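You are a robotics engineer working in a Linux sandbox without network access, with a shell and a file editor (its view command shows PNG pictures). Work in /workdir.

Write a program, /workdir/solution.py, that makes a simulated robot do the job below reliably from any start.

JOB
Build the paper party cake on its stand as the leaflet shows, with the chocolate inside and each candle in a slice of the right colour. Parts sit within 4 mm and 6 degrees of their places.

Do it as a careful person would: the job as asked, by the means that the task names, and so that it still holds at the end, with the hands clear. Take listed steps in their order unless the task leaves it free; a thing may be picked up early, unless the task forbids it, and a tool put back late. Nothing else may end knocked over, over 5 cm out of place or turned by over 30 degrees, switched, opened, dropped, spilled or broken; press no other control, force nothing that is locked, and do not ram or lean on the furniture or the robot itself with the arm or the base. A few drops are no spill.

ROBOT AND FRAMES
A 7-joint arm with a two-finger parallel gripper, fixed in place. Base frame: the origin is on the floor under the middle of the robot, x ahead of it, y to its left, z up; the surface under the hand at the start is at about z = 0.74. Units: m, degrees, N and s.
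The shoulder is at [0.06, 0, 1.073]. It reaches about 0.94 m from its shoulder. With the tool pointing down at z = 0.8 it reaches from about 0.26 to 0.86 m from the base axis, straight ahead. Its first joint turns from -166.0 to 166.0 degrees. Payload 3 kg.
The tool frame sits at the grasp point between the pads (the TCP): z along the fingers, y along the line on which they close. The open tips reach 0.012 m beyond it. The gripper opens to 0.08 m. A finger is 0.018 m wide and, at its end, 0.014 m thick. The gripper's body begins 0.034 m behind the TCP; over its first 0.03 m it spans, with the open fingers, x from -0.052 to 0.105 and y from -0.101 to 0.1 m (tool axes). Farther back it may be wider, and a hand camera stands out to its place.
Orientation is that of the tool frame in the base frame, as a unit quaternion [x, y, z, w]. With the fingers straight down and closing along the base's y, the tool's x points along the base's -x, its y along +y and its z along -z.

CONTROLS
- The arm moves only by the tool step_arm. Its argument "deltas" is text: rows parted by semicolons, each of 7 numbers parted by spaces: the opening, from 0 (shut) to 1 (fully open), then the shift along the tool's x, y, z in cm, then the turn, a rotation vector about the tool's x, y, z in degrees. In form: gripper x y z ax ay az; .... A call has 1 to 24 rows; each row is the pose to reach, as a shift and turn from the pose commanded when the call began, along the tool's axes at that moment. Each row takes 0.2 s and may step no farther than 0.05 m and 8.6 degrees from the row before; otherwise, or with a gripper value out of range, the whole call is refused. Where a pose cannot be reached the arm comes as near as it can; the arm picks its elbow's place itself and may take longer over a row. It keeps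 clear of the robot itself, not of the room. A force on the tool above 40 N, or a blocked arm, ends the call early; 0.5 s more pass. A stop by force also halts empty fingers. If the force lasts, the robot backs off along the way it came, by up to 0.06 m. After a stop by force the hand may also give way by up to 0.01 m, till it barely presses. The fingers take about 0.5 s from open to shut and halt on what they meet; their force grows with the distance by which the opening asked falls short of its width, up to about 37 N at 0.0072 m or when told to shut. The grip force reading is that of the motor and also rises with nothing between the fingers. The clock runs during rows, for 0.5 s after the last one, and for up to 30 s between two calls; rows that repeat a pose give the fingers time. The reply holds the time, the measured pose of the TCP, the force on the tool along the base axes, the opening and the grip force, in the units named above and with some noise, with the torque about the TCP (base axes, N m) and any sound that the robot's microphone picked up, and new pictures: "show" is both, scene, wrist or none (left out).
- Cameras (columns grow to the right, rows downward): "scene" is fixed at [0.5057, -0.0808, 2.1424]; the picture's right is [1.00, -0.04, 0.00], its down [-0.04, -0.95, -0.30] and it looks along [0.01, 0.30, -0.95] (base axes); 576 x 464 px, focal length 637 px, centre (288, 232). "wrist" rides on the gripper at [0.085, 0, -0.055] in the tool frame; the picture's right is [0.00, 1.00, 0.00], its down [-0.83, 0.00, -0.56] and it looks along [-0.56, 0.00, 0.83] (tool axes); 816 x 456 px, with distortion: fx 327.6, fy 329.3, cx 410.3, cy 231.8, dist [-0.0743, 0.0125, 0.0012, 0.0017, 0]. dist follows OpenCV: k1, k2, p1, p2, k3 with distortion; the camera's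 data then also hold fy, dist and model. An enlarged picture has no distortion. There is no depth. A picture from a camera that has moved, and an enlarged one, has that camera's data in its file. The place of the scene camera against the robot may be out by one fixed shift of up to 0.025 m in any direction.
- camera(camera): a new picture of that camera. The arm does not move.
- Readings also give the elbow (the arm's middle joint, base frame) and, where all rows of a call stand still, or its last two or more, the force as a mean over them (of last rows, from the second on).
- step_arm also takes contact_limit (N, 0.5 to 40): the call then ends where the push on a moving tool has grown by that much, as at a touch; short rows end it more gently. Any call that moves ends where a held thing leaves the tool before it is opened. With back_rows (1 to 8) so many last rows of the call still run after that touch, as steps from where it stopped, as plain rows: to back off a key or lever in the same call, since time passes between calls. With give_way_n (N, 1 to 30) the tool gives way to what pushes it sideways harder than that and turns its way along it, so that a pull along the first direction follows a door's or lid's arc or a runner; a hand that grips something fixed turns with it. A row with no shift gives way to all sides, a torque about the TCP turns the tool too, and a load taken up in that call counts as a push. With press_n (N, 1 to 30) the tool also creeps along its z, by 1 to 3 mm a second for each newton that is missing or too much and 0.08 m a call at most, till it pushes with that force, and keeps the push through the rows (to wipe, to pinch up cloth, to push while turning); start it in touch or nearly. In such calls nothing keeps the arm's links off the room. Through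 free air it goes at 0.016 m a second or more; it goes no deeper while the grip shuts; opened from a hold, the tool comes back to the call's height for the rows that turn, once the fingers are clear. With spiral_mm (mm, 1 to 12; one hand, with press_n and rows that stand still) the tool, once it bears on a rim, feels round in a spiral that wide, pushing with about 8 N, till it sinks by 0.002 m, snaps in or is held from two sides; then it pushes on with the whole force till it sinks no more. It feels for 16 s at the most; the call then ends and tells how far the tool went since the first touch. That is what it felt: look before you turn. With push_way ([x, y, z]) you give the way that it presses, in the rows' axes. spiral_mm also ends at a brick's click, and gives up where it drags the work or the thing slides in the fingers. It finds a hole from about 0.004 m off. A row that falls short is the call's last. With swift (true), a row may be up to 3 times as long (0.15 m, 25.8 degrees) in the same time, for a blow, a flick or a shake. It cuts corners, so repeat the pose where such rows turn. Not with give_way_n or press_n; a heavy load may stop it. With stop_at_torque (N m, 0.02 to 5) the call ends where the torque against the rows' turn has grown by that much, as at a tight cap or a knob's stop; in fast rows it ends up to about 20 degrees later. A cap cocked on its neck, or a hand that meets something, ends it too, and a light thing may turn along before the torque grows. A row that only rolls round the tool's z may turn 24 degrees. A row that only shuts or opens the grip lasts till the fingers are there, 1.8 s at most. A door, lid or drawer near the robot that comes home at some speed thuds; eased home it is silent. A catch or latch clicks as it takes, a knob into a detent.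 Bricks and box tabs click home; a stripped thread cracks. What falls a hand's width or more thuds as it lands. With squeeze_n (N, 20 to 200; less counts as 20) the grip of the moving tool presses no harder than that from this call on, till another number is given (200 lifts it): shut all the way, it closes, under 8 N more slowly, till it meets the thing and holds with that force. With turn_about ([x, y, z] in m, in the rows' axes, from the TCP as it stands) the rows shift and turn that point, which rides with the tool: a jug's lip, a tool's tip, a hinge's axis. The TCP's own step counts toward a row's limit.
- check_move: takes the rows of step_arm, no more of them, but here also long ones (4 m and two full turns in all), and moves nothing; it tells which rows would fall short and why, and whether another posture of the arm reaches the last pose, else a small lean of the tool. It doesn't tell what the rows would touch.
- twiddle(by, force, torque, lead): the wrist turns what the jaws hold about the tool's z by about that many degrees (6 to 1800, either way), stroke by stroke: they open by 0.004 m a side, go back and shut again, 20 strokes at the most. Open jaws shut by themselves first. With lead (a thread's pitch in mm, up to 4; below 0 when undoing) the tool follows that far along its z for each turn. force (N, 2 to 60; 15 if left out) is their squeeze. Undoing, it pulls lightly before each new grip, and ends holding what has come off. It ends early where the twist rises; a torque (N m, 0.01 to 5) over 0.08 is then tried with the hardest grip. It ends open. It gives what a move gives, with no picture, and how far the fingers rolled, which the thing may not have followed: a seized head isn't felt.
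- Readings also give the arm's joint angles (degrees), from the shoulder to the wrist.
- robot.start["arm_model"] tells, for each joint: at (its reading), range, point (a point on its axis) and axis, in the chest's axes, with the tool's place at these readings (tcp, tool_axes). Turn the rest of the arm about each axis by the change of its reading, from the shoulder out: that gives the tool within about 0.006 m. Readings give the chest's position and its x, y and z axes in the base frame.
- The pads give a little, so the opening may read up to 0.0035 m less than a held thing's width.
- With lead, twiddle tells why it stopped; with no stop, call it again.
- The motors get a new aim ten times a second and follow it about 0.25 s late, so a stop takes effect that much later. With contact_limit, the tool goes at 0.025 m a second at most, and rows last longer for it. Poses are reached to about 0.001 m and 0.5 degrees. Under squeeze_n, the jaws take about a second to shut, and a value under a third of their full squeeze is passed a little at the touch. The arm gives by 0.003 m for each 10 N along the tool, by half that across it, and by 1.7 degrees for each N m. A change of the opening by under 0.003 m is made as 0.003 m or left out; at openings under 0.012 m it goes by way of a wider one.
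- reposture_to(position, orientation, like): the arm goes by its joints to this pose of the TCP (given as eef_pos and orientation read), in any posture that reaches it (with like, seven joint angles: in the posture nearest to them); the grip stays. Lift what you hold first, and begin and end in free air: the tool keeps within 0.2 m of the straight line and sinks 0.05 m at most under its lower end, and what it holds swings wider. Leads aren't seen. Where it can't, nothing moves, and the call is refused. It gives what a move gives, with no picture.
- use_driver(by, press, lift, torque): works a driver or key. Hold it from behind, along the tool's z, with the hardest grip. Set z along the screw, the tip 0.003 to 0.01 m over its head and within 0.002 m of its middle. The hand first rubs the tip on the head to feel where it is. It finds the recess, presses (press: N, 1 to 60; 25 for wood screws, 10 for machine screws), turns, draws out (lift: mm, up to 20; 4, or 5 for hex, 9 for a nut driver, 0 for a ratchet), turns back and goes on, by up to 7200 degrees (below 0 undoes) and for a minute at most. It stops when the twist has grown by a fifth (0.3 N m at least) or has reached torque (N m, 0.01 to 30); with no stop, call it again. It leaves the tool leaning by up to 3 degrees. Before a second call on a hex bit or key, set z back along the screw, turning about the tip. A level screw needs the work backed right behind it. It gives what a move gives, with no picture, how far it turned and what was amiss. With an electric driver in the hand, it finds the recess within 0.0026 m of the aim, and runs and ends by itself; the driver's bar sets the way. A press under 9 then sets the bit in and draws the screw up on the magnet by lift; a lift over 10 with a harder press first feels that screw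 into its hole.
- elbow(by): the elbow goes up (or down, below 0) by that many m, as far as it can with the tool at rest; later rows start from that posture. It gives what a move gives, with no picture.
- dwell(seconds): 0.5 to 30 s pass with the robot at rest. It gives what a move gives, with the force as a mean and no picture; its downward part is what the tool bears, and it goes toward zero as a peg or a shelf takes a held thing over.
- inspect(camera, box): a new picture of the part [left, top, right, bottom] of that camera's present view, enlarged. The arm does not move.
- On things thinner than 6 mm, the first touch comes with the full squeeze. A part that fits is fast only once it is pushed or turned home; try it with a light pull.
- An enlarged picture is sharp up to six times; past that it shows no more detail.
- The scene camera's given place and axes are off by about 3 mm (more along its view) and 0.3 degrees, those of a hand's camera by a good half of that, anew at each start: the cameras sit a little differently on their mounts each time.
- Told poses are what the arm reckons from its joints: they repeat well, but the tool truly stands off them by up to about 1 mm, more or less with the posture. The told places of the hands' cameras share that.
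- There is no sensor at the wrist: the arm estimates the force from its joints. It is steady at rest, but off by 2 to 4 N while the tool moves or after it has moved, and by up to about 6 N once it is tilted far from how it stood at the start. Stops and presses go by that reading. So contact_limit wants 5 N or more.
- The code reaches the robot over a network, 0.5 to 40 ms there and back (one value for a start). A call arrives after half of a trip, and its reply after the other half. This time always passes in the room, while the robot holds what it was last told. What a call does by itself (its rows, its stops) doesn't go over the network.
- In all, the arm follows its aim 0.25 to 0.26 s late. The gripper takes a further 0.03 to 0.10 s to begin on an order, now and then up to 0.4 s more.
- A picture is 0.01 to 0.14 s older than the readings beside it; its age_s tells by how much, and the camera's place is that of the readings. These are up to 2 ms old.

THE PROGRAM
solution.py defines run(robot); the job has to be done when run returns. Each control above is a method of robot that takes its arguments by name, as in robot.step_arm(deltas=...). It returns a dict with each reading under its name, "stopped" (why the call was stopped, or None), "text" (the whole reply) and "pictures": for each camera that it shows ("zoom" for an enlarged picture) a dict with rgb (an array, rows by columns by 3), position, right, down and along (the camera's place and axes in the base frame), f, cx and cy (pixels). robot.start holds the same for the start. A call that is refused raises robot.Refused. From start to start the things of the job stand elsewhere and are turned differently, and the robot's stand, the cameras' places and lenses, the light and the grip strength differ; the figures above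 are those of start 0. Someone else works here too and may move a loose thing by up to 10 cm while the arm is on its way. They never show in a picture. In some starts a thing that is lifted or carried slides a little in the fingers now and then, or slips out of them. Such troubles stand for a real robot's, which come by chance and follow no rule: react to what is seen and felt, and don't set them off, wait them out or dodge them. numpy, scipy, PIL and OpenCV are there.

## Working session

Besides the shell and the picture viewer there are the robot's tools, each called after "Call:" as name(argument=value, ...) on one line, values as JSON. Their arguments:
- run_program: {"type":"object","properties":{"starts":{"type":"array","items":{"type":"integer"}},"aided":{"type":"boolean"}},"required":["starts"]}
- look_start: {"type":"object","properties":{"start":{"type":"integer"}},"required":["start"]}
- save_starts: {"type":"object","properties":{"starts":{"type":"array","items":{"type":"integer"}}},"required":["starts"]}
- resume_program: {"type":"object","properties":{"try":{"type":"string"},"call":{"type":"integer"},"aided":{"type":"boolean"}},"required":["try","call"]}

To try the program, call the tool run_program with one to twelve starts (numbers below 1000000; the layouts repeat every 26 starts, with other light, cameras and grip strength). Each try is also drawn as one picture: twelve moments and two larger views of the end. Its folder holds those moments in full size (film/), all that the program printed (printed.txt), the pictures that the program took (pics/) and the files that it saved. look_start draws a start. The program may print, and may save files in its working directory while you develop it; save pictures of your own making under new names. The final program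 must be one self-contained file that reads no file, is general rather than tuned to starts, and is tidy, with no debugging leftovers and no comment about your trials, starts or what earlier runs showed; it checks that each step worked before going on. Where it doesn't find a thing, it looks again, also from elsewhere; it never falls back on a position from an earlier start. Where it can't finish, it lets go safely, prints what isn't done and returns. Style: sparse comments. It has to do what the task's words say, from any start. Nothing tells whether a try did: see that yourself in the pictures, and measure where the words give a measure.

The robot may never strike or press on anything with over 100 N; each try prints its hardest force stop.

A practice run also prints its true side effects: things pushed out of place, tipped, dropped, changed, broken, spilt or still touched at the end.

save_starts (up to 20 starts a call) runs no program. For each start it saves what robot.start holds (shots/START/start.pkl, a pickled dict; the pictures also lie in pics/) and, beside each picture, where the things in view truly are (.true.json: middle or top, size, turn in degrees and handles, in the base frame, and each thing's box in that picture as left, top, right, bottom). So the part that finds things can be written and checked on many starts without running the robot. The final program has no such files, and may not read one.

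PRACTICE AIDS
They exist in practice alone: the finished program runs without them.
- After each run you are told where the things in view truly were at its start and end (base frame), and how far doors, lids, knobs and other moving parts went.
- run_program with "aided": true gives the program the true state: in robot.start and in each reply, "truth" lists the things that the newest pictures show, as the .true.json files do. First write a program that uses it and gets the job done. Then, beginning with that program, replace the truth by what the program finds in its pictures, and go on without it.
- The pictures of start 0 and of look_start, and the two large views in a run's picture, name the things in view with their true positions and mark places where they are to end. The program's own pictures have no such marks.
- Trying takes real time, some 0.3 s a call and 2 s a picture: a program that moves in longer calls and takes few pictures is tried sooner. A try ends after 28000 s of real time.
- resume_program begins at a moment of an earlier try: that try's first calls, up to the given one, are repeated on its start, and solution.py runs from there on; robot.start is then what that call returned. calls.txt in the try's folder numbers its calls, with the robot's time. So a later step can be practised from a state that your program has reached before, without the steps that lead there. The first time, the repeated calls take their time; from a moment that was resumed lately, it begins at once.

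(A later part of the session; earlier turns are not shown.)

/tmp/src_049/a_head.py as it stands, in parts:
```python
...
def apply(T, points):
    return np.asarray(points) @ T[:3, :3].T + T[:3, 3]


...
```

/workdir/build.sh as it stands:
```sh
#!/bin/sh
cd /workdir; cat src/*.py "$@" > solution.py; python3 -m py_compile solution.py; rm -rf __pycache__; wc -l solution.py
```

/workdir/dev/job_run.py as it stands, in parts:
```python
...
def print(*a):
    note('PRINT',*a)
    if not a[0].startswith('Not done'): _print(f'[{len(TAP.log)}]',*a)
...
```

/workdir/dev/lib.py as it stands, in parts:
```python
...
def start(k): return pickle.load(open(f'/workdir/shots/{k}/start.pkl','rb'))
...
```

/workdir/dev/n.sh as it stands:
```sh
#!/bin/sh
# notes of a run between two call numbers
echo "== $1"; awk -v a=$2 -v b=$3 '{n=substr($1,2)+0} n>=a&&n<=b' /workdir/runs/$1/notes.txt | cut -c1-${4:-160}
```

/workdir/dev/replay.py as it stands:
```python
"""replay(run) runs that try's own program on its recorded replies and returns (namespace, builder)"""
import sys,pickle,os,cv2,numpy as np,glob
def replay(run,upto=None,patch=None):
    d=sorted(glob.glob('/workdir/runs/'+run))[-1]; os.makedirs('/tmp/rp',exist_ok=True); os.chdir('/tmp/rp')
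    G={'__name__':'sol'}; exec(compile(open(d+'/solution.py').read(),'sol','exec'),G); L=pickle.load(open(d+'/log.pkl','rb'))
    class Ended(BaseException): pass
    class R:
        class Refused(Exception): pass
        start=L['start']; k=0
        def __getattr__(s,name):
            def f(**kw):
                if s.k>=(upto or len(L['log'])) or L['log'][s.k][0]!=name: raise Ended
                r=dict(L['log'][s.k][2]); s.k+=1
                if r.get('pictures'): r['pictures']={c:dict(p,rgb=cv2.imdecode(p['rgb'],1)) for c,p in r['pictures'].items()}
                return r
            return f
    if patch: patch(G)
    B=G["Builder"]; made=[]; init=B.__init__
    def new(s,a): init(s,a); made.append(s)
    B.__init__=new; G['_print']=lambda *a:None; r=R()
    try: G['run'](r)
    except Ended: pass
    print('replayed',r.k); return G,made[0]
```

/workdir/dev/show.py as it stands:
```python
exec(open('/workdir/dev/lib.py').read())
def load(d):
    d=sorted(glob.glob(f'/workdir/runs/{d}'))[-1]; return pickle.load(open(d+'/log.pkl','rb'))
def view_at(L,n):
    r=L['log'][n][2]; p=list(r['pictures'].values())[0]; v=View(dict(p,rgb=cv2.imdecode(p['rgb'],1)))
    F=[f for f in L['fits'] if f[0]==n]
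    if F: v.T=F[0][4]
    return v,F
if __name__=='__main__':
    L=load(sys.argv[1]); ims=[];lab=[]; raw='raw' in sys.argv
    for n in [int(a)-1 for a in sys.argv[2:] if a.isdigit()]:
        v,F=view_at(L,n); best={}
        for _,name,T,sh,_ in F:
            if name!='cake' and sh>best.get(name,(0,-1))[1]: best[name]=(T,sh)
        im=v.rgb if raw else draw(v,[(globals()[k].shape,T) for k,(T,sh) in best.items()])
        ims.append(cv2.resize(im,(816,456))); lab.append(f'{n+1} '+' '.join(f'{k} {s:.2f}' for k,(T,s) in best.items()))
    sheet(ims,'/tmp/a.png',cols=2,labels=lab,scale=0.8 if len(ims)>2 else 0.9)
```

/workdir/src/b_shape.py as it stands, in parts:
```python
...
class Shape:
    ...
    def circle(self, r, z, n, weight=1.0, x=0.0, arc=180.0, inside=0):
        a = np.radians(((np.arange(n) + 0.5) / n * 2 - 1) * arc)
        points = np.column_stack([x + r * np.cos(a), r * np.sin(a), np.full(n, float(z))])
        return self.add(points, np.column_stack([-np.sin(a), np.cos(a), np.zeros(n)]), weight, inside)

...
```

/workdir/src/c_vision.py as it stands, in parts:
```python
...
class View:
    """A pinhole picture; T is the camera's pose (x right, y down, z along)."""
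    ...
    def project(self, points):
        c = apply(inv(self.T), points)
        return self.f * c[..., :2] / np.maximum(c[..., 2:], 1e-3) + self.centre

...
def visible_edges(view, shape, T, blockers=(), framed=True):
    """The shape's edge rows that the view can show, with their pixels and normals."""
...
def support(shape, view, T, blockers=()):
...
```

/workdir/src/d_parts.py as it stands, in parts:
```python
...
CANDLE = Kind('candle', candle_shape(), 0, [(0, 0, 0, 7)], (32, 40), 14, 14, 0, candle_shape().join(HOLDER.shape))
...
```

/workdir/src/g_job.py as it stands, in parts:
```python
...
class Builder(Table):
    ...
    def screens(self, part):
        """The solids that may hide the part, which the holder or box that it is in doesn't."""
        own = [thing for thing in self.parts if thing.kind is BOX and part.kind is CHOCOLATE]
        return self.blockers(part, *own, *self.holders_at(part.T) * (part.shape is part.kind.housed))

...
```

```bash
cd /workdir; export OMP_NUM_THREADS=1; python3 dev/show.py 050_start143 383 385 387 405 raw; sh dev/n.sh 050_start143 362 370 170; sh dev/n.sh 050_start143 425 470 150 | grep -v step | head -40
```

```text
== 050_start143
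[366]  cake [ 0.5 -0.2  0.1] [0.  0.  0.1]  [0.63]
[366]  SITS pink slice True [ 0.3 -0.9 -0.1] tilt 0.0 yaw -0.0 [0.59, 0.77]
[366]  SITS pink slice True [ 0.3 -0.9 -0.1] tilt 0.0 yaw -0.0 []
[366] CHOOSE blue candle cost 9.9 pitch 10 w 7 tip 32.0 r 0.76
[370]  sight [1.  0.  0.3] [-0.4 -0.  -0. ] [0.86]
== 050_start143
[426]  sight [0.4 0.5 0.1] [ 0.5 -0.1  0. ] [0.96]
[432]  held [ 2.3 -1.  -1.5] [ 0.2 -0.  -0.5] [0.58, '..', 0.69] open 7.0/20.5
[432]  cake [ 1.2  1.  -0.3] [0.  0.  0.2] [ 1.9  1.2 -0. ] [0.1 0.  0.4] [0.5, 0.67]
[434]  held [-0.7 -0.   0.4] [-0.  -0.1  0. ] [0.71, '..', 0.72] open 7.0/20.4
[434]  cake [-0.3  0.1 -0.3] [ 0.   0.  -0.1] [-0.2  0.  -0.4] [0.1 0.1 0.1] [0.58, 0.68]
[436]  held [ 0.1  0.1 -0.1] [-0.   2.   0.1] [0.73, '..', 0.74] open 7.0/19.6
[436]  cake [-0.1 -0.1  0.3] [ 0.   0.  -0.1] [-0.  -0.1  0.3] [ 0.1  0.1 -0.1] [0.58, 0.67]
[438]  held [-0.2 -0.   0.1] [ 0. -2. -0.] [0.75, '..', 0.76] open 7.0/19.8
[438]  cake [ 0.2  0.1 -0. ] [ 0.  0. -0.] [ 0.2  0.1 -0. ] [ 0.1  0.1 -0. ] [0.59, 0.68]
[440]  held [ 0.1 -0.1  0. ] [ 0.  -0.6 -0.1] [0.69, '..', 0.72] open 7.0/20.0
[440]  cake [-0.3 -0.2 -0.1] [ 0.  0. -0.] [-0.3 -0.1 -0.1] [ 0. -0. -0.] [0.6, 0.68]
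[442]  held [-0.8  0.1  0.3] [-0.   0.1  0.2] [0.89, 0.89] open 7.0/20.2
[442]  cake [ 0.7 -0.1 -0. ] [ 0.   0.  -0.1]  [0.57]
[442]  left -0.7
[447]  cake [-0.5  0.2  0.2] [ 0.   0.  -0.1]  [0.55]
[447]  SITS pink slice True [ 1.8  1.1 -0.1] tilt 0.0 yaw -0.0 [0.79, 0.84]
[447]  SITS pink slice True [ 1.8  1.1 -0.1] tilt 0.0 yaw -0.0 []
[447] CHOOSE yellow candle cost 5.5 pitch 10 w 7 tip 32.0 r 0.74
[451]  sight [ 0.8 -0.2  0.7] [0.2 0.4 0.2] [0.93]
[454]  sight [ 0.2 -0.  -0.8] [ 0.2 -0.1  0. ] [0.86]
[459]  held [-0.6 -0.7 -0.2] [ 0.3 -0.9  0.2] [0.71, '..', 0.72] open 7.0/20.5
[459]  cake [ 0.  -0.6  0.4] [ 0.   0.  -0.6] [0.  0.5 0.3] [-0.   0.  -0.4] [0.44, 0.79]
[461]  held [-0.2  0.1  0.7] [-0.1  0.8 -0. ] [0.75, '..', 0.77] open 7.0/19.8
[461]  cake [ 0.4  0.1 -0.1] [0.  0.  0.1] [ 0.1  0.4 -0. ] [0.2 0.  0.3] [0.47, 0.81]
[463]  held [-0.1  0.1  0.1] [-0.  -0.1 -0. ] [0.74, '..', 0.74] open 7.0/20.2
[463]  cake [ 0.  -0.3  0.1] [ 0.  0. -0.] [-0.1 -0.   0. ] [ 0.2  0.  -0. ] [0.48, 0.8]
[465]  held [ 0.4 -0.2  0.1] [0.1 0.6 0.1] [0.89, 0.89] open 7.0/20.5
[465]  cake [0. 0. 0.] [ 0.  0. -0.]  [0.19]
[465]  left -0.7
[470]  cake [0. 0. 0.] [ 0.  0. -0.]  [0.31]
[470]  SITS brown slice True [ 1.4 -0.2  0. ] tilt 0.0 yaw -0.0 [0.89, 0.91]
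[470]  SITS brown slice True [ 1.4 -0.2  0. ] tilt 0.0 yaw -0.0 []
[470] CHOOSE yellow candle cost 5.2 pitch -30 w 7 tip 32.0 r 0.79
```

View /tmp/a.png

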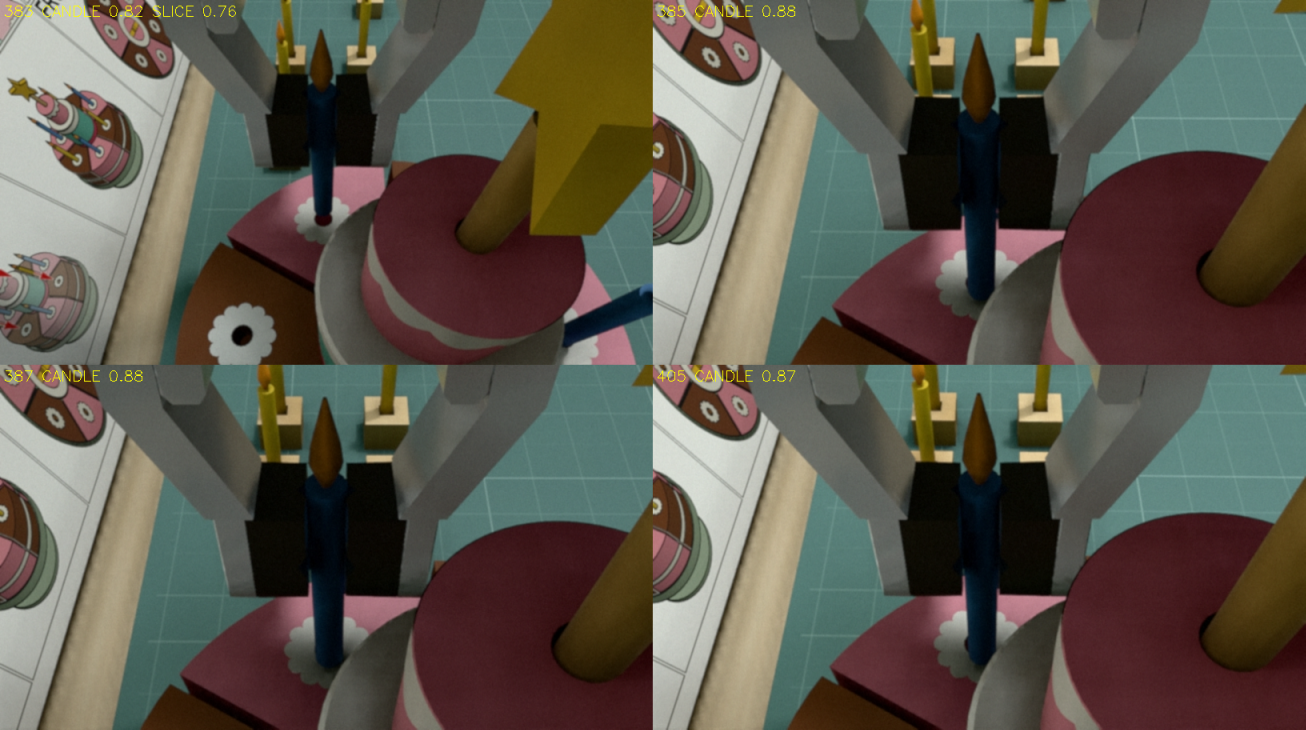

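```bash
cd /workdir; export OMP_NUM_THREADS=1; cat dev/job_run.py | head -70; cat dev/state.py; cp solution.py /tmp/solution_dev050.py; cat > solution.py <<'E'
def run(robot):
    r = robot.camera(camera='wrist')
    print(robot.start['eef_pos'], robot.start['force'])
    robot.inspect(camera='scene', box=[270, 110, 390, 207])
E
```

```text
import pickle,time,traceback
class Tap:
    """records every reply"""
    def __init__(s,robot): s.r=robot; s.start=robot.start; s.Refused=robot.Refused; s.log=[]
    def __getattr__(s,name):
        def f(**kw):
            r=getattr(s.r,name)(**kw); q=dict(r)
            if q.get('pictures'): q['pictures']={c:dict(p,rgb=cv2.imencode('.png',p['rgb'])[1]) for c,p in q['pictures'].items()}
            s.log.append((name,kw,q))
            if name=='step_arm' and (r['stopped'] or 'contact_limit' in kw or r.get('sound')):
                note('step',kw.get('contact_limit'),'stop:',str(r['stopped'])[8:17] if 'as much as was asked' in str(r['stopped']) else r['stopped'],'F',np.round(r['force'],1),'z %.4f'%r['eef_pos'][2],'open %.1f'%(r['opening']*1000),r.get('sound') or '')
            return r
        return f
NOTES=[]
def note(*a): NOTES.append(f'[{len(TAP.log)}] '+' '.join(str(x) for x in a))
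def _wrap(cls,name,after=None,before=None):
    g=getattr(cls,name)
    def f(self,*a,**k):
        b=before(self,*a,**k) if before else None
        r=g(self,*a,**k)
        if after: after(self,r,b,*a,**k)
        return r
    setattr(cls,name,f)
def _d(A,B): d=difference(A,B); return f'{(d[:3]/MM).round(1)} {np.degrees(d[3:]).round(1)}'
_fit=fit; SH=[]; FITS=[]
def fit(shape,view,T,*a,**k):
    r=_fit(shape,view,T,*a,**k); SH.append(round(float(r[1]),2))
    FITS.append((len(TAP.log)-1,next((n for n,v in globals().items() if isinstance(v,Kind) and shape in (v.shape,v.housed)),'cake'),r[0],r[1],view.T)); return r
def _sh():
    s=SH[:] if len(SH)<5 else [SH[0],'..',max(SH)]; SH.clear(); return s
_wrap(Builder,'choose',lambda s,r,b,*a: note('CHOOSE',r[1],'cost %.1f'%r[0],'pitch %.0f'%np.degrees(np.arcsin(r[2][2,0])),'w %.0f'%(r[3]/MM),'tip %.1f'%(tip_height(r[2],r[3])/MM),'r %.2f'%np.hypot(*r[1].T[:2,3])))
_wrap(Builder,'sight',lambda s,r,b,p: note(' sight',_d(b,p.T),_sh()),lambda s,p:(SH.clear(),p.T)[1])
_wrap(Builder,'sight_held',lambda s,r,b,v: note(' held',_d(b,s.in_hand),_sh(),'open %.1f/%.1f'%(s.arm.opening/MM,s.arm.state['grip_force'])),lambda s,v:(SH.clear(),s.in_hand)[1])
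_wrap(Builder,'sight_cake',lambda s,r,b,v,h=None: note(' cake',_d(b[0],s.stand.T),_d(b[1],h.T) if h in s.parts else '',_sh()),lambda s,v,h=None:(SH.clear(),(s.stand.T,h and h.T))[1])
_wrap(Arm,'pinch',lambda s,r,b,*w: note(' pinch',r,'tries',(s.calls-b)//3,'%.1f/%.1fN'%(s.opening/MM,s.state['grip_force'])),lambda s,*w:s.calls)
_wrap(Builder,'lower',lambda s,r,b,*a: note(' left %.1f'%(r/MM)))
_wrap(Builder,'sits',lambda s,r,b,T,seat,*a: note(' SITS',seat.host,r,((inv(s.place_of(seat))@T)[:3,3]/MM).round(1),'tilt %.1f'%tilt(T),'yaw %.1f'%wrap(heading((inv(s.place_of(seat))@T)[:2,0]),seat.period or 1e-3),_sh()))
_wrap(Builder,'get_bearings',lambda s,r,b: (note('fix',(s.arm.fix[:3,3]/MM).round(1),np.degrees(rotvec(s.arm.fix)).round(2),'stand',s.stand.T[:3,3],'missing',[str(p) for p in s.missing()]),
    pickle.dump(dict(fix=s.arm.fix,gains=s.gains,things=[(x.kind.name,x.colour,x.T) for x in s.fixtures+s.parts]),open('world.pkl','wb'))))
_print=print
def print(*a):
    note('PRINT',*a)
    if not a[0].startswith('Not done'): _print(f'[{len(TAP.log)}]',*a)
_run=run
def run(robot):
    global TAP,MOST_CALLS
    MOST_CALLS=DEV_CALLS
    np.set_printoptions(precision=4,suppress=True,linewidth=200)
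    TAP=Tap(robot); t=time.process_time()
    try: _run(TAP)
    except Exception: print(traceback.format_exc()[-700:])
    finally:
        _print('calls',len(TAP.log),'cpu %.0f'%(time.process_time()-t),'clock',max([r.get('clock',0) for _,_,r in TAP.log]+[0]))
        open('notes.txt','w').write('\n'.join(NOTES)+'\n')
        pickle.dump(dict(start=robot.start,log=TAP.log,fits=FITS),open('log.pkl','wb'))
DEV_CALLS=800
_wrap(Builder,'review',None,lambda s:note('REVIEW'))
_wrap(Table,'coverage',lambda s,r,b,v,m,k,T: note(' coverage',k.name,'%.2f'%r))
_build=Builder.build
def _b(s):
    try: _build(s)
    except (Stuck,Setback): raise
    except Exception: print('CRASH '+traceback.format_exc()[-700:]); raise
Builder.build=_b
"""state(run,n) -> (G of the CURRENT src, builder) with the world of that try at the first choose() from call n on"""
import sys,pickle,glob,os,numpy as np
sys.path.insert(0,'/workdir/dev')
from replay import replay
def state(run,n):
    f=f'/tmp/state_{run}_{n}.pkl'
    if not os.path.exists(f):
        class Halt(BaseException): pass
        got={}
        def patch(G):
            B=G['Builder']; ch=B.choose
            def choose(s,parts):
                if s.arm.calls>=n:
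                    allp=s.fixtures+s.parts
                    got.update(things=[(x.kind.name,x.colour,x.T,x.shape is x.kind.housed,x.seat and (allp.index(x.seat.host),*x.seat[1:])) for x in allp],nf=len(s.fixtures),
                        state={k:v for k,v in s.arm.state.items() if k!='pictures'},aim=s.arm.aim,grip=s.arm.grip,fix=s.arm.fix,due=[s.parts.index(p) for p in s.due],start=s.arm.robot.start)
                    raise Halt
                return ch(s,parts)
            B.choose=choose
        try: replay(run,None,patch)
        except Halt: pass
        pickle.dump(got,open(f,'wb'))
    D=pickle.load(open(f,'rb')); G={'__name__':'s'}
    exec(''.join(open(p).read()+'\n\n' for p in sorted(glob.glob('/workdir/src/*.py'))),G)
    class R: start=D['start']
    b=G['Builder'](G['Arm'](R)); a=b.arm; a.state,a.aim,a.grip,a.fix=D['state'],D['aim'],D['grip'],D['fix']
    K={v.name:v for v in G.values() if isinstance(v,G['Kind'])}
    b.fixtures+=[G['Thing'](K[t[0]]) for t in D['things'][3:D['nf']]]
    allp=b.fixtures+b.parts
    for x,(k,c,T,h,seat) in zip(allp,D['things']):
        x.T=T; x.shape=x.kind.housed if h else x.kind.shape; x.seat=seat and G['Seat'](allp[seat[0]],*seat[1:])
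    b.due=[b.parts[i] for i in D['due']]
    return G,b
```

Call:
resume_program(try="050_start143", call=386)

```text
start 143: the program ran to its end; ended at 502 s after 2 calls; force stops 0; side effects: pc candle0 is still touched; picture: runs/051_start143/film.png
truly, at the start (base frame, m): cake slice box middle [0.487, 0.515, 0.768], turned -45.0 degrees; paper candle middle [0.693, 0.304, 0.782], turned -45.0 degrees; cake slice box middle [0.363, 0.519, 0.768], turned -45.0 degrees; paper candle middle [0.725, 0.272, 0.782], turned -45.0 degrees; cake slice box middle [0.344, 0.7, 0.768], turned -48.0 degrees; paper candle middle [0.686, 0.233, 0.782], turned -45.0 degrees; cake slice box middle [0.427, 0.455, 0.768], turned -45.0 degrees; paper candle middle [0.757, 0.24, 0.782], turned -45.0 degrees; cake slice box middle [0.334, 0.456, 0.768], turned 133.0 degrees; paper candle middle [0.654, 0.265, 0.782], turned -45.0 degrees; cake slice box middle [0.423, 0.579, 0.768], turned -45.0 degrees; paper candle middle [0.718, 0.202, 0.782], turned -45.0 degrees; round tier box middle [0.346, 0.337, 0.771], turned -32.0 degrees; foil-wrapped chocolate middle [0.775, 0.214, 0.758], turned 134.0 degrees; round tier lid middle [0.724, 0.054, 0.761], turned 136.0 degrees; small top tier middle [0.577, 0.076, 0.761], turned -145.0 degrees
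truly, at the end (base frame, m): cake slice box middle [0.516, 0.331, 0.804], turned -45.0 degrees; paper candle middle [0.602, 0.356, 0.856], turned -100.0 degrees; cake slice box middle [0.565, 0.318, 0.804], turned 15.0 degrees; paper candle middle [0.725, 0.273, 0.782], turned -45.0 degrees; cake slice box middle [0.539, 0.416, 0.804], turned -165.0 degrees; paper candle middle [0.538, 0.419, 0.842], turned 15.0 degrees; cake slice box middle [0.588, 0.404, 0.804], turned 135.0 degrees; paper candle middle [0.757, 0.241, 0.782], turned -45.0 degrees; cake slice box middle [0.601, 0.355, 0.804], turned 75.0 degrees; paper candle middle [0.513, 0.328, 0.842], turned -77.0 degrees; cake slice box middle [0.503, 0.381, 0.804], turned -105.0 degrees; paper candle middle [0.718, 0.202, 0.782], turned -45.0 degrees; round tier box middle [0.551, 0.367, 0.835], turned -45.0 degrees; round tier lid middle [0.552, 0.367, 0.863], turned 165.0 degrees; small top tier middle [0.552, 0.367, 0.878], turned -74.0 degrees; star topper middle [0.552, 0.367, 0.909], turned -46.0 degrees
[0.6007, 0.3571, 0.8681] [0.1, -2.8, 2.9]
```

```bash
cd /workdir; export OMP_NUM_THREADS=1; ./build.sh; cat src/c_vision.py; cat dev/replay.py
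```

```text
1702 solution.py
# ---------------------------------------------------------------- pictures and model fitting

FROM_AFAR = (4, 3, 2, 1.2, 0.7, 0.5)  # how far (mm) each round of a fit looks for edges


class View:
    """A pinhole picture; T is the camera's pose (x right, y down, z along)."""

    def __init__(self, picture):
        axes = np.array([picture['right'], picture['down'], picture['along']], float).T
        u, _, vt = np.linalg.svd(axes)
        self.T = pose(picture['position'], u @ vt)
        self.f, self.centre = picture['f'], np.array([picture['cx'], picture['cy']]) - 0.5
        rgb = np.ascontiguousarray(picture['rgb'][..., :3], np.uint8)
        self.valid = np.ones(rgb.shape[:2], bool)
        if picture.get('dist') is not None:
            lens = np.array([[self.f, 0, self.centre[0]], [0, picture['fy'], self.centre[1]], [0, 0, 1]])
            self.centre = self.centre + (50, 20)
            ideal = np.array([[self.f, 0, self.centre[0]], [0, self.f, self.centre[1]], [0, 0, 1]])
            size = (rgb.shape[1] + 100, rgb.shape[0] + 40)
            maps = cv2.initUndistortRectifyMap(lens, np.array(picture['dist'], float), None, ideal, size, cv2.CV_32FC1)
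            self.valid = cv2.remap(np.ones(rgb.shape[:2], np.float32), *maps, cv2.INTER_LINEAR) > 0.99
            rgb = cv2.remap(rgb, *maps, cv2.INTER_CUBIC, borderMode=cv2.BORDER_REPLICATE)
        self.rgb = rgb
        self.size = np.array(rgb.shape[1::-1])
        self.blurs = {}
        self.hand = []

    @property
    def eye(self):
        return self.T[:3, 3]

    def project(self, points):
        c = apply(inv(self.T), points)
        return self.f * c[..., :2] / np.maximum(c[..., 2:], 1e-3) + self.centre

    def depth(self, points):
        return (np.asarray(points) - self.eye) @ self.T[:3, 2]

    def shows(self, pixels, margin=3):
        inside = np.all((pixels >= margin) & (pixels < self.size - 1 - margin), -1)
        u, v = np.moveaxis(np.clip(pixels, 0, self.size - 1).astype(int), -1, 0)
        return inside & self.valid[v, u]

    def silhouette(self, hulls):
        mask = np.zeros(self.valid.shape, np.uint8)
        for hull in hulls:
            if (self.depth(hull) > 0.01).sum() > 2:
                pixels = self.project(hull[self.depth(hull) > 0.01])
                cv2.fillConvexPoly(mask, cv2.convexHull(pixels.astype(np.int32)), 1)
        return mask

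    def blurred(self, blur):
        """The picture on a scale that lifts dark contrasts."""
        if blur not in self.blurs:
            self.blurs[blur] = cv2.GaussianBlur(np.sqrt(self.rgb.astype(np.float32) + 20) * 20, (0, 0), 0.8 * blur)
        return self.blurs[blur]

    def edge_maps(self, shrink):
        """For eight directions, how near each pixel of the shrunken picture is to an edge across it."""
        image = cv2.resize(self.blurred(1), None, fx=shrink, fy=shrink, interpolation=cv2.INTER_AREA)
        gx, gy = (cv2.Sobel(image, cv2.CV_32F, *order) / 4 for order in ((1, 0), (0, 1)))
        whole = np.sqrt((gx ** 2 + gy ** 2).sum(2)) + 1e-3
        maps = []
        for c, s in ring(1, 0, 16)[:8, :2].tolist():
            across = norm(gx * c + gy * s, axis=2)
            strength = np.clip((across - 4) / 22, 0, 1) ** 0.7 * (across / whole) ** 10
            maps.append(np.pad(cv2.GaussianBlur(strength, (0, 0), 0.7)[2:-2, 2:-2], 2))
        return np.array(maps)


def lookup(image, pixels, border=cv2.BORDER_REPLICATE):
    return cv2.remap(image, pixels.astype(np.float32), None, cv2.INTER_LINEAR, borderMode=border)


def hidden(eye, points, solids):
    """Which points a convex solid, given by its planes, hides from the eye."""
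    out = np.zeros(len(points), bool)
    for planes in solids:
        rate = (points - eye) @ planes[:, :3].T
        cross = -(planes[:, :3] @ eye + planes[:, 3]) / np.where(np.abs(rate) < 1e-9, 1e-9, rate)
        out |= np.where(rate < -1e-9, cross, 0).max(1) < np.minimum(np.where(rate >= -1e-9, cross, 1).min(1), 1)
    return out


def visible_edges(view, shape, T, blockers=(), framed=True):
    """The shape's edge rows that the view can show, with their pixels and normals."""
    rows = shape.outline(apply(inv(T), view.eye))
    points = apply(T, rows[:, :3])
    pixels = view.project(points)
    tangent = view.project(points + rows[:, 3:6] @ T[:3, :3].T * MM) - pixels
    depth = view.depth(points)
    keep = (depth > 0.02) & (norm(tangent, axis=1) * depth > 0.2 * view.f * MM)
    if framed:
        keep &= view.shows(pixels)
    beyond = points + (points - view.eye) * 0.3 * shape.smooth
    keep[keep] = ~hidden(view.eye, beyond[keep], shape.solids_at(T))
    keep[keep] = ~hidden(view.eye, points[keep], [*view.hand, *blockers])
    return rows[keep], pixels[keep], unit(tangent[keep])[:, ::-1] * (1, -1)


def find_edges(view, shape, T, reach, blockers=()):
    """Looks for the picture's edge across each visible edge point of the shape, within reach (m)."""
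    rows, pixels, normal = visible_edges(view, shape, T, blockers)
    if len(rows) < 6:
        return None
    scale = view.f / np.median(view.depth(apply(T, rows[:, :3])))
    span = max(reach * scale, 2.0)
    blur = 1 if span < 9 else 2 if span < 20 else 3
    steps = np.arange(-int(span / blur * 1.5) - 2, int(span / blur * 1.5) + 3) * blur / 1.5
    lines = pixels[:, None] + steps[None, :, None] * normal[:, None]
    tangent = normal[:, None, ::-1] * (1, -1)
    profile = sum(lookup(view.blurred(blur), lines + k * blur * tangent) for k in (-2, 0, 2)) / 3
    change = profile[:, 2:] - profile[:, :-2]
    slope = norm(change, axis=2) * (change.sum(2) * rows[:, 7:] >= 0)
    before, middle, after = slope[:, :-2], slope[:, 1:-1], slope[:, 2:]
    peaks = (middle >= before) & (middle > after) & (middle > 4)
    merit = np.where(peaks, np.minimum(middle, 80) ** 0.7 * np.exp(-(steps[2:-2] / span) ** 2 * 1.5), 0)
    best = merit.argmax(1)
    a, b, c = (m[np.arange(len(best)), best] for m in (before, middle, after))
    offset = steps[2:-2][best] + 0.5 * (a - c) / np.minimum(a - 2 * b + c, -1e-6) * blur / 1.5
    found = merit.max(1) > 0
    offset = np.where(found, offset, 0)
    return dict(local=rows[:, :3], target=pixels + offset[:, None] * normal, normal=normal, offset=offset,
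                scale=scale, weight=rows[:, 6], trust=found * np.clip((b - 3) / 12, 0, 1))


def misfits(view, T, edges):
    """Distances (m) of the shape's edge points from the found edges, and how they change with the pose."""
    points = apply(T, edges['local'])
    pixels = view.project(points)
    xy = (pixels - view.centre) / view.f
    n = edges['normal']
    way = np.column_stack([n, -(n * xy).sum(1)]) @ view.T[:3, :3].T
    error = ((pixels - edges['target']) * n).sum(1) * view.depth(points) / view.f
    return error, np.hstack([way, np.cross(points - T[:3, 3], way)])


def doubt(mm, degrees, frame=np.eye(4), arm=np.zeros(3)):
    """A pose's covariance, from spreads along the frame's axes; it turns about a point that lies arm behind it."""
    A = np.kron(np.eye(2), frame[:3, :3])
    A[:3, 3:] = np.cross(frame[:3, :3].T, arm).T
    return A @ np.diag(np.r_[np.array(mm) * MM, np.radians(degrees)] ** 2) @ A.T


def fit(shape, view, T, spread, blockers=(), reaches=(3, 2, 1.2, 0.7, 0.5)):
    """Moves the shape onto the picture's edges; returns its pose and the share of its edges that are borne out."""
    prior, stiffness = T, inv(spread)
    for reach in reaches:
        edges = find_edges(view, shape, T, reach * MM, blockers)
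        if edges is None:
            return T, 0.0
        noise = max(0.3 * reach * MM, 0.6 / edges['scale'])
        for _ in range(3):
            error, J = misfits(view, T, edges)
            w = edges['weight'] * edges['trust'] / (noise ** 2 + error ** 2) / 3
            step = -np.linalg.solve(stiffness + J.T @ (J * w[:, None]),
                                    stiffness @ difference(prior, T) + J.T @ (w * error))
            T = nudged(T, step)
    return T, support(shape, view, T, blockers)


def best_of(*fits):
    return max(fits, key=lambda result: result[1])


def support(shape, view, T, blockers=()):
    edges = find_edges(view, shape, T, 0.6 * MM, blockers)
    if edges is None:
        return 0.0
    slack = max(0.25 * MM * edges['scale'], 0.9)
    good = edges['weight'] * edges['trust'] * np.exp(-0.5 * (edges['offset'] / slack) ** 2)
    return good.sum() / max(edges['weight'].sum(), 0.12 * shape.bulk)


def search(shape, view, guesses, radius, step, blockers=(), plane=np.eye(3)[:2]):
    """Slides each guessed pose about the plane, by up to radius; returns them at their best places, best first."""
    shrink = min(1.0, 1.2 * view.depth(guesses[0][:3, 3]) / (view.f * step))
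    maps = view.edge_maps(shrink)
    line = np.arange(-round(radius / step), round(radius / step) + 1) * step
    shifts = np.array(list(itertools.product(line, line))) @ plane
    moved = (shifts @ view.T[:3, :3]).astype(np.float32)
    results = []
    for T in guesses:
        rows, _, normal = visible_edges(view, shape, T, blockers, framed=False)
        rows, normal = rows[::len(rows) // 120 + 1], normal[::len(rows) // 120 + 1]
        c = apply(inv(view.T) @ T, rows[:, :3]).astype(np.float32)[:, None] + moved
        u, v = (np.clip((view.f * c[..., k] / c[..., 2] + view.centre[k] + 0.5) * shrink, 0, maps.shape[2 - k] - 1)
                .astype(int) for k in (0, 1))
        way = np.round(heading(normal.T) / 22.5).astype(int) % 8
        score = rows[:, 6] @ maps[way[:, None], v, u] / (rows[:, 6].sum() + 5)
        results.append((score.max(), shifted(T, shifts[score.argmax()])))
    return [T for _, T in sorted(results, key=lambda result: -result[0])]


"""replay(run) runs that try's own program on its recorded replies and returns (namespace, builder)"""
import sys,pickle,os,cv2,numpy as np,glob
def replay(run,upto=None,patch=None):
    d=sorted(glob.glob('/workdir/runs/'+run))[-1]; os.makedirs('/tmp/rp',exist_ok=True); os.chdir('/tmp/rp')
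    G={'__name__':'sol'}; exec(compile(open(d+'/solution.py').read(),'sol','exec'),G); L=pickle.load(open(d+'/log.pkl','rb'))
    class Ended(BaseException): pass
    class R:
        class Refused(Exception): pass
        start=L['start']; k=0
        def __getattr__(s,name):
            def f(**kw):
                if s.k>=(upto or len(L['log'])) or L['log'][s.k][0]!=name: raise Ended
                r=dict(L['log'][s.k][2]); s.k+=1
                if r.get('pictures'): r['pictures']={c:dict(p,rgb=cv2.imdecode(p['rgb'],1)) for c,p in r['pictures'].items()}
                return r
            return f
    if patch: patch(G)
    B=G["Builder"]; made=[]; init=B.__init__
    def new(s,a): init(s,a); made.append(s)
    B.__init__=new; G['_print']=lambda *a:None; r=R()
    try: G['run'](r)
    except Ended: pass
    print('replayed',r.k); return G,made[0]
```

```bash
cd /workdir; cat > dev/heldstat.py <<'E'
import glob,re,sys,numpy as np
rows=[]
for f in sorted(glob.glob('/workdir/runs/04[3-9]*/notes.txt')+glob.glob('/workdir/runs/050*/notes.txt')):
    cur=None
    for l in open(f):
        m=re.match(r'\[(\d+)\] CHOOSE (.*) cost .* pitch (\S+) ',l)
        if m: cur=dict(f=f.split('/')[-2],n=int(m[1]),name=m[2],pitch=float(m[3]),d=np.zeros(6),done=False,k=0); continue
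        if cur is None or cur['done']: continue
        m=re.match(r'\[(\d+)\]  held \[(.*?)\] \[(.*?)\]',l)
        if m: cur['d']+=np.array(m[2].split()+m[3].split(),float); cur['k']+=1; cur['last']=cur['d'].copy(); cur.setdefault('hist',[]).append(cur['d'].copy())
        m=re.match(r'\[(\d+)\]  left (\S+)',l)
        if m and cur.get('hist'): cur['left']=float(m[2]); cur['done']=True; rows.append(cur)
for kind in ('candle','star'):
    R=[r for r in rows if kind in r['name']]
    print(kind,len(R))
    out=[]
    for r in R:
        d=r['hist'][min(1,len(r['hist'])-1)] if len(r['hist'])<3 else r['hist'][-2]
        p=np.radians(r['pitch']); 
        g=np.array([-np.sin(p),np.cos(p)]); h=np.array([np.cos(p),np.sin(p)])
        out.append((d[[0,2]]@h,d[[0,2]]@g,d[4],r))
    a=np.array([o[:3] for o in out]); print('sd',a.std(0),'mean',a.mean(0),'pct',np.percentile(np.abs(a[:,0]),[50,90,99]))
    for o in out:
        if abs(o[0])>1.8 or abs(o[1])>3 or o[3]['left']>3: print(o[3]['f'],o[3]['n'],o[3]['name'],o[3]['pitch'],'hor %.1f down %.1f swing %.1f'%o[:3],'left',o[3]['left'],o[3]['k'])
E
python3 dev/heldstat.py
```

```text
candle 159
sd [0.62421815 0.48161727 0.53929488] mean [-0.4180201   0.18685174 -0.18113208] pct [0.4660254  1.13200619 2.07149747]
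046_start126 354 blue candle -10.0 hor -1.8 down 0.6 swing 0.3 left -0.3 4
049_start129 408 yellow candle 10.0 hor -2.3 down -0.7 swing -0.3 left -1.2 4
050_start143 366 blue candle 10.0 hor -3.5 down 2.4 swing -0.6 left 10.5 6
050_start143 418 blue candle -30.0 hor 1.9 down -0.2 swing -0.7 left -0.7 6
star 29
sd [0.43624517 1.67336597 0.3765732 ] mean [-0.35174726 -0.26836029 -1.04827586] pct [0.4        0.74       1.54449708]
049_start129 304 gold star 0.0 hor -0.5 down 8.4 swing -1.1 left -0.8 4
```

```bash
cd /workdir; export OMP_NUM_THREADS=1; cat > dev/heldcap.py <<'E'
"""captures every sight_held call of a run -> /tmp/held/RUN.pkl"""
import sys,pickle,os,numpy as np
sys.path.insert(0,'/workdir/dev')
from replay import replay
run=sys.argv[1]; out=[]
def patch(G):
    B=G['Builder']; sh=B.sight_held; gr=B.grip; first={}
    def grip(s,parts):
        gr(s,parts); first['T']=s.as_taken.copy(); first['n']=s.arm.calls
    def sight_held(s,v):
        if s.held.kind.housed:
            out.append(dict(n=s.arm.calls,g=first['n'],kind=s.held.kind.name,colour=s.held.colour,first=first['T'],as_taken=s.as_taken.copy(),rgb=G['cv2'].imencode('.png',v.rgb)[1],valid=np.packbits(v.valid),f=v.f,centre=v.centre,T=v.T,tool=v.tool,hand=list(v.hand),blockers=s.screens(s.held),width=s.width))
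        sh(s,v)
        if s.held.kind.housed: out[-1]['result']=s.in_hand.copy()
    B.sight_held=sight_held; B.grip=grip
replay(run,None,patch)
os.makedirs('/tmp/held',exist_ok=True); pickle.dump(out,open(f'/tmp/held/{run}.pkl','wb'))
E
nproc; ls -d runs/049* runs/050* | xargs -n1 basename | timeout 560 xargs -P $(nproc) -n1 python3 dev/heldcap.py; ls /tmp/held
```

```text
1
replayed 480
replayed 463
replayed 451
replayed 442
replayed 439
replayed 454
replayed 430
replayed 417
replayed 423
replayed 424
replayed 426
replayed 421
replayed 478
replayed 454
replayed 519
replayed 479
049_start129.pkl
049_start130.pkl
049_start131.pkl
049_start132.pkl
049_start133.pkl
049_start134.pkl
049_start135.pkl
049_start136.pkl
049_start137.pkl
049_start138.pkl
050_start139.pkl
050_start140.pkl
050_start141.pkl
050_start142.pkl
050_start143.pkl
050_start144.pkl
```

```bash
cd /workdir; export OMP_NUM_THREADS=1; cat dev/lib.py | head -40; cat > dev/heldlib.py <<'E'
exec(open('/workdir/dev/lib.py').read())
def held_view(c):
    v=View.__new__(View); v.rgb=cv2.imdecode(c['rgb'],1); h,w=v.rgb.shape[:2]
    v.valid=np.unpackbits(c['valid'])[:h*w].reshape(h,w).astype(bool); v.f,v.centre,v.T,v.tool,v.hand=c['f'],c['centre'],c['T'],c['tool'],list(c['hand'])
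    v.size=np.array([w,h]); v.blurs={}; return v
E
cat > /tmp/t.py <<'E'
exec(open('/workdir/dev/heldlib.py').read())
ims=[];lab=[]
for run,n in (('050_start143',377),('050_start143',383),('049_start129',None)):
    C=pickle.load(open(f'/tmp/held/{run}.pkl','rb'))
    c=[c for c in C if c['n']==n][0] if n else [c for c in C if c['g']>408][1]
    v=held_view(c)
    for key in ('first','result'):
        T=v.tool@c[key]; px=v.project(apply(T,CANDLE.shape.corners)); m=px.mean(0).astype(int)
        im=cv2.resize((np.sqrt(v.rgb/255.)*255).astype(np.uint8),None,fx=2.5,fy=2.5,interpolation=cv2.INTER_CUBIC)
        rows,pix,_=visible_edges(v,CANDLE.shape,T,c['blockers'])
        for p in pix: cv2.circle(im,tuple(((p+.5)*2.5).astype(int)),1,(255,255,0),-1)
        m=(m*2.5).astype(int); y0=max(m[1]-380,0); ims.append(im[y0:y0+760,m[0]-110:m[0]+110]); lab.append(f'{c["n"]} {key} {support(CANDLE.shape,v,T,c["blockers"]):.2f}')
print(lab)
cv2.imwrite('/tmp/a.png',np.hstack(ims)[...,::-1])
E
python3 /tmp/t.py
```

```text
import sys,pickle,json,glob,time,os
os.environ.setdefault('OMP_NUM_THREADS','1')
for f in sorted(glob.glob('/workdir/src/*.py')): exec(compile(open(f).read(),f,'exec'))
np.set_printoptions(precision=3,suppress=True,linewidth=200)
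def V(f,fix=np.eye(4)):
    if f.endswith('.pkl'):
        r=pickle.load(open(f,'rb')); return View(list(r['pictures'].values())[0])
    p=json.load(open(f[:-4]+'.json')); p['rgb']=cv2.imread(f)[...,::-1]; return View(p)
def start(k): return pickle.load(open(f'/workdir/shots/{k}/start.pkl','rb'))
def truth(k): return json.load(open(f'/workdir/shots/{k}/pics/000_scene.true.json'))['things']
def draw(view,items,blockers=(),im=None,r=20):
    im=view.rgb.copy() if im is None else im
    for shape,T in items:
        e=find_edges(view,shape,T,0.6*MM,blockers)
        if e is None: continue
        for p,t,o in zip(view.project(apply(T,e['local'])),e['trust'],e['offset']):
            cv2.circle(im,(int(p[0]*16),int(p[1]*16)),r,(0,0,255) if t>0.3 and abs(o)<max(1.2,.3*MM*e['scale']) else (255,0,0),-1,cv2.LINE_AA,4)
    return im
def sheet(ims,name,cols=2,flip=True,scale=1,labels=None):
    H=max(i.shape[0] for i in ims);W=max(i.shape[1] for i in ims)
    m=np.zeros((H*((len(ims)+cols-1)//cols),W*cols,3),np.uint8)
    for k,i in enumerate(ims):
        m[k//cols*H:k//cols*H+i.shape[0],k%cols*W:k%cols*W+i.shape[1]]=i[::-1,::-1] if flip else i
        if labels: cv2.putText(m,str(labels[k]),(k%cols*W+4,k//cols*H+int(16/scale)),0,.5/scale,(255,255,0),max(1,int(1/scale+.5)))
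    cv2.imwrite(name,cv2.resize(m,None,fx=scale,fy=scale,interpolation=cv2.INTER_AREA)[...,::-1])
PAL=dict(pink=(255,120,200),brown=(140,70,20),teal=(0,255,255),gold=(255,220,0),white=(255,255,255),blue=(0,0,255),pale=(120,255,120),mat=(20,60,50))
def paint(view):
    im=np.zeros_like(view.rgb)
    for n,m in list(colour_masks(view).items())[::-1]: im[m]=PAL[n]
    return im
class Ended(Exception): pass
class Replay:
    """gives back the recorded replies in order"""
    class Refused(Exception): pass
    def __init__(s,d):
        L=pickle.load(open(d+'/log.pkl','rb')); s.start=L['start']; s.log=L['log']; s.k=0
    def reply(s,k):
        r=dict(s.log[k][2])
        if r.get('pictures'): r['pictures']={c:dict(p,rgb=cv2.imdecode(p['rgb'],1)) for c,p in r['pictures'].items()}
        return r
['377 first 0.48', '377 result 0.81', '383 first 0.49', '383 result 0.82', '424 first 0.27', '424 result 0.90']Traceback (most recent call last):
  File "/tmp/t.py", line 14, in <module>
    cv2.imwrite('/tmp/a.png',np.hstack(ims)[...,::-1])
                             ~~~~~~~~~^^^^^
    return _nx.concatenate(arrs, 1, dtype=dtype, casting=casting)
           ~~~~~~~~~~~~~~~^^^^^^^^^^^^^^^^^^^^^^^^^^^^^^^^^^^^^^^
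ValueError: all the input array dimensions except for the concatenation axis must match exactly, but along dimension 0, the array at index 0 has size 732 and the array at index 2 has size 747
```

View /tmp/a.png

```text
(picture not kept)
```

```bash
cd /workdir; export OMP_NUM_THREADS=1; sed -i "s#^cv2.imwrite.*#sheet(ims,'/tmp/a.png',cols=6,labels=lab)#" /tmp/t.py; python3 /tmp/t.py
```

```text
['377 first 0.48', '377 result 0.81', '383 first 0.49', '383 result 0.82', '424 first 0.27', '424 result 0.90']
```

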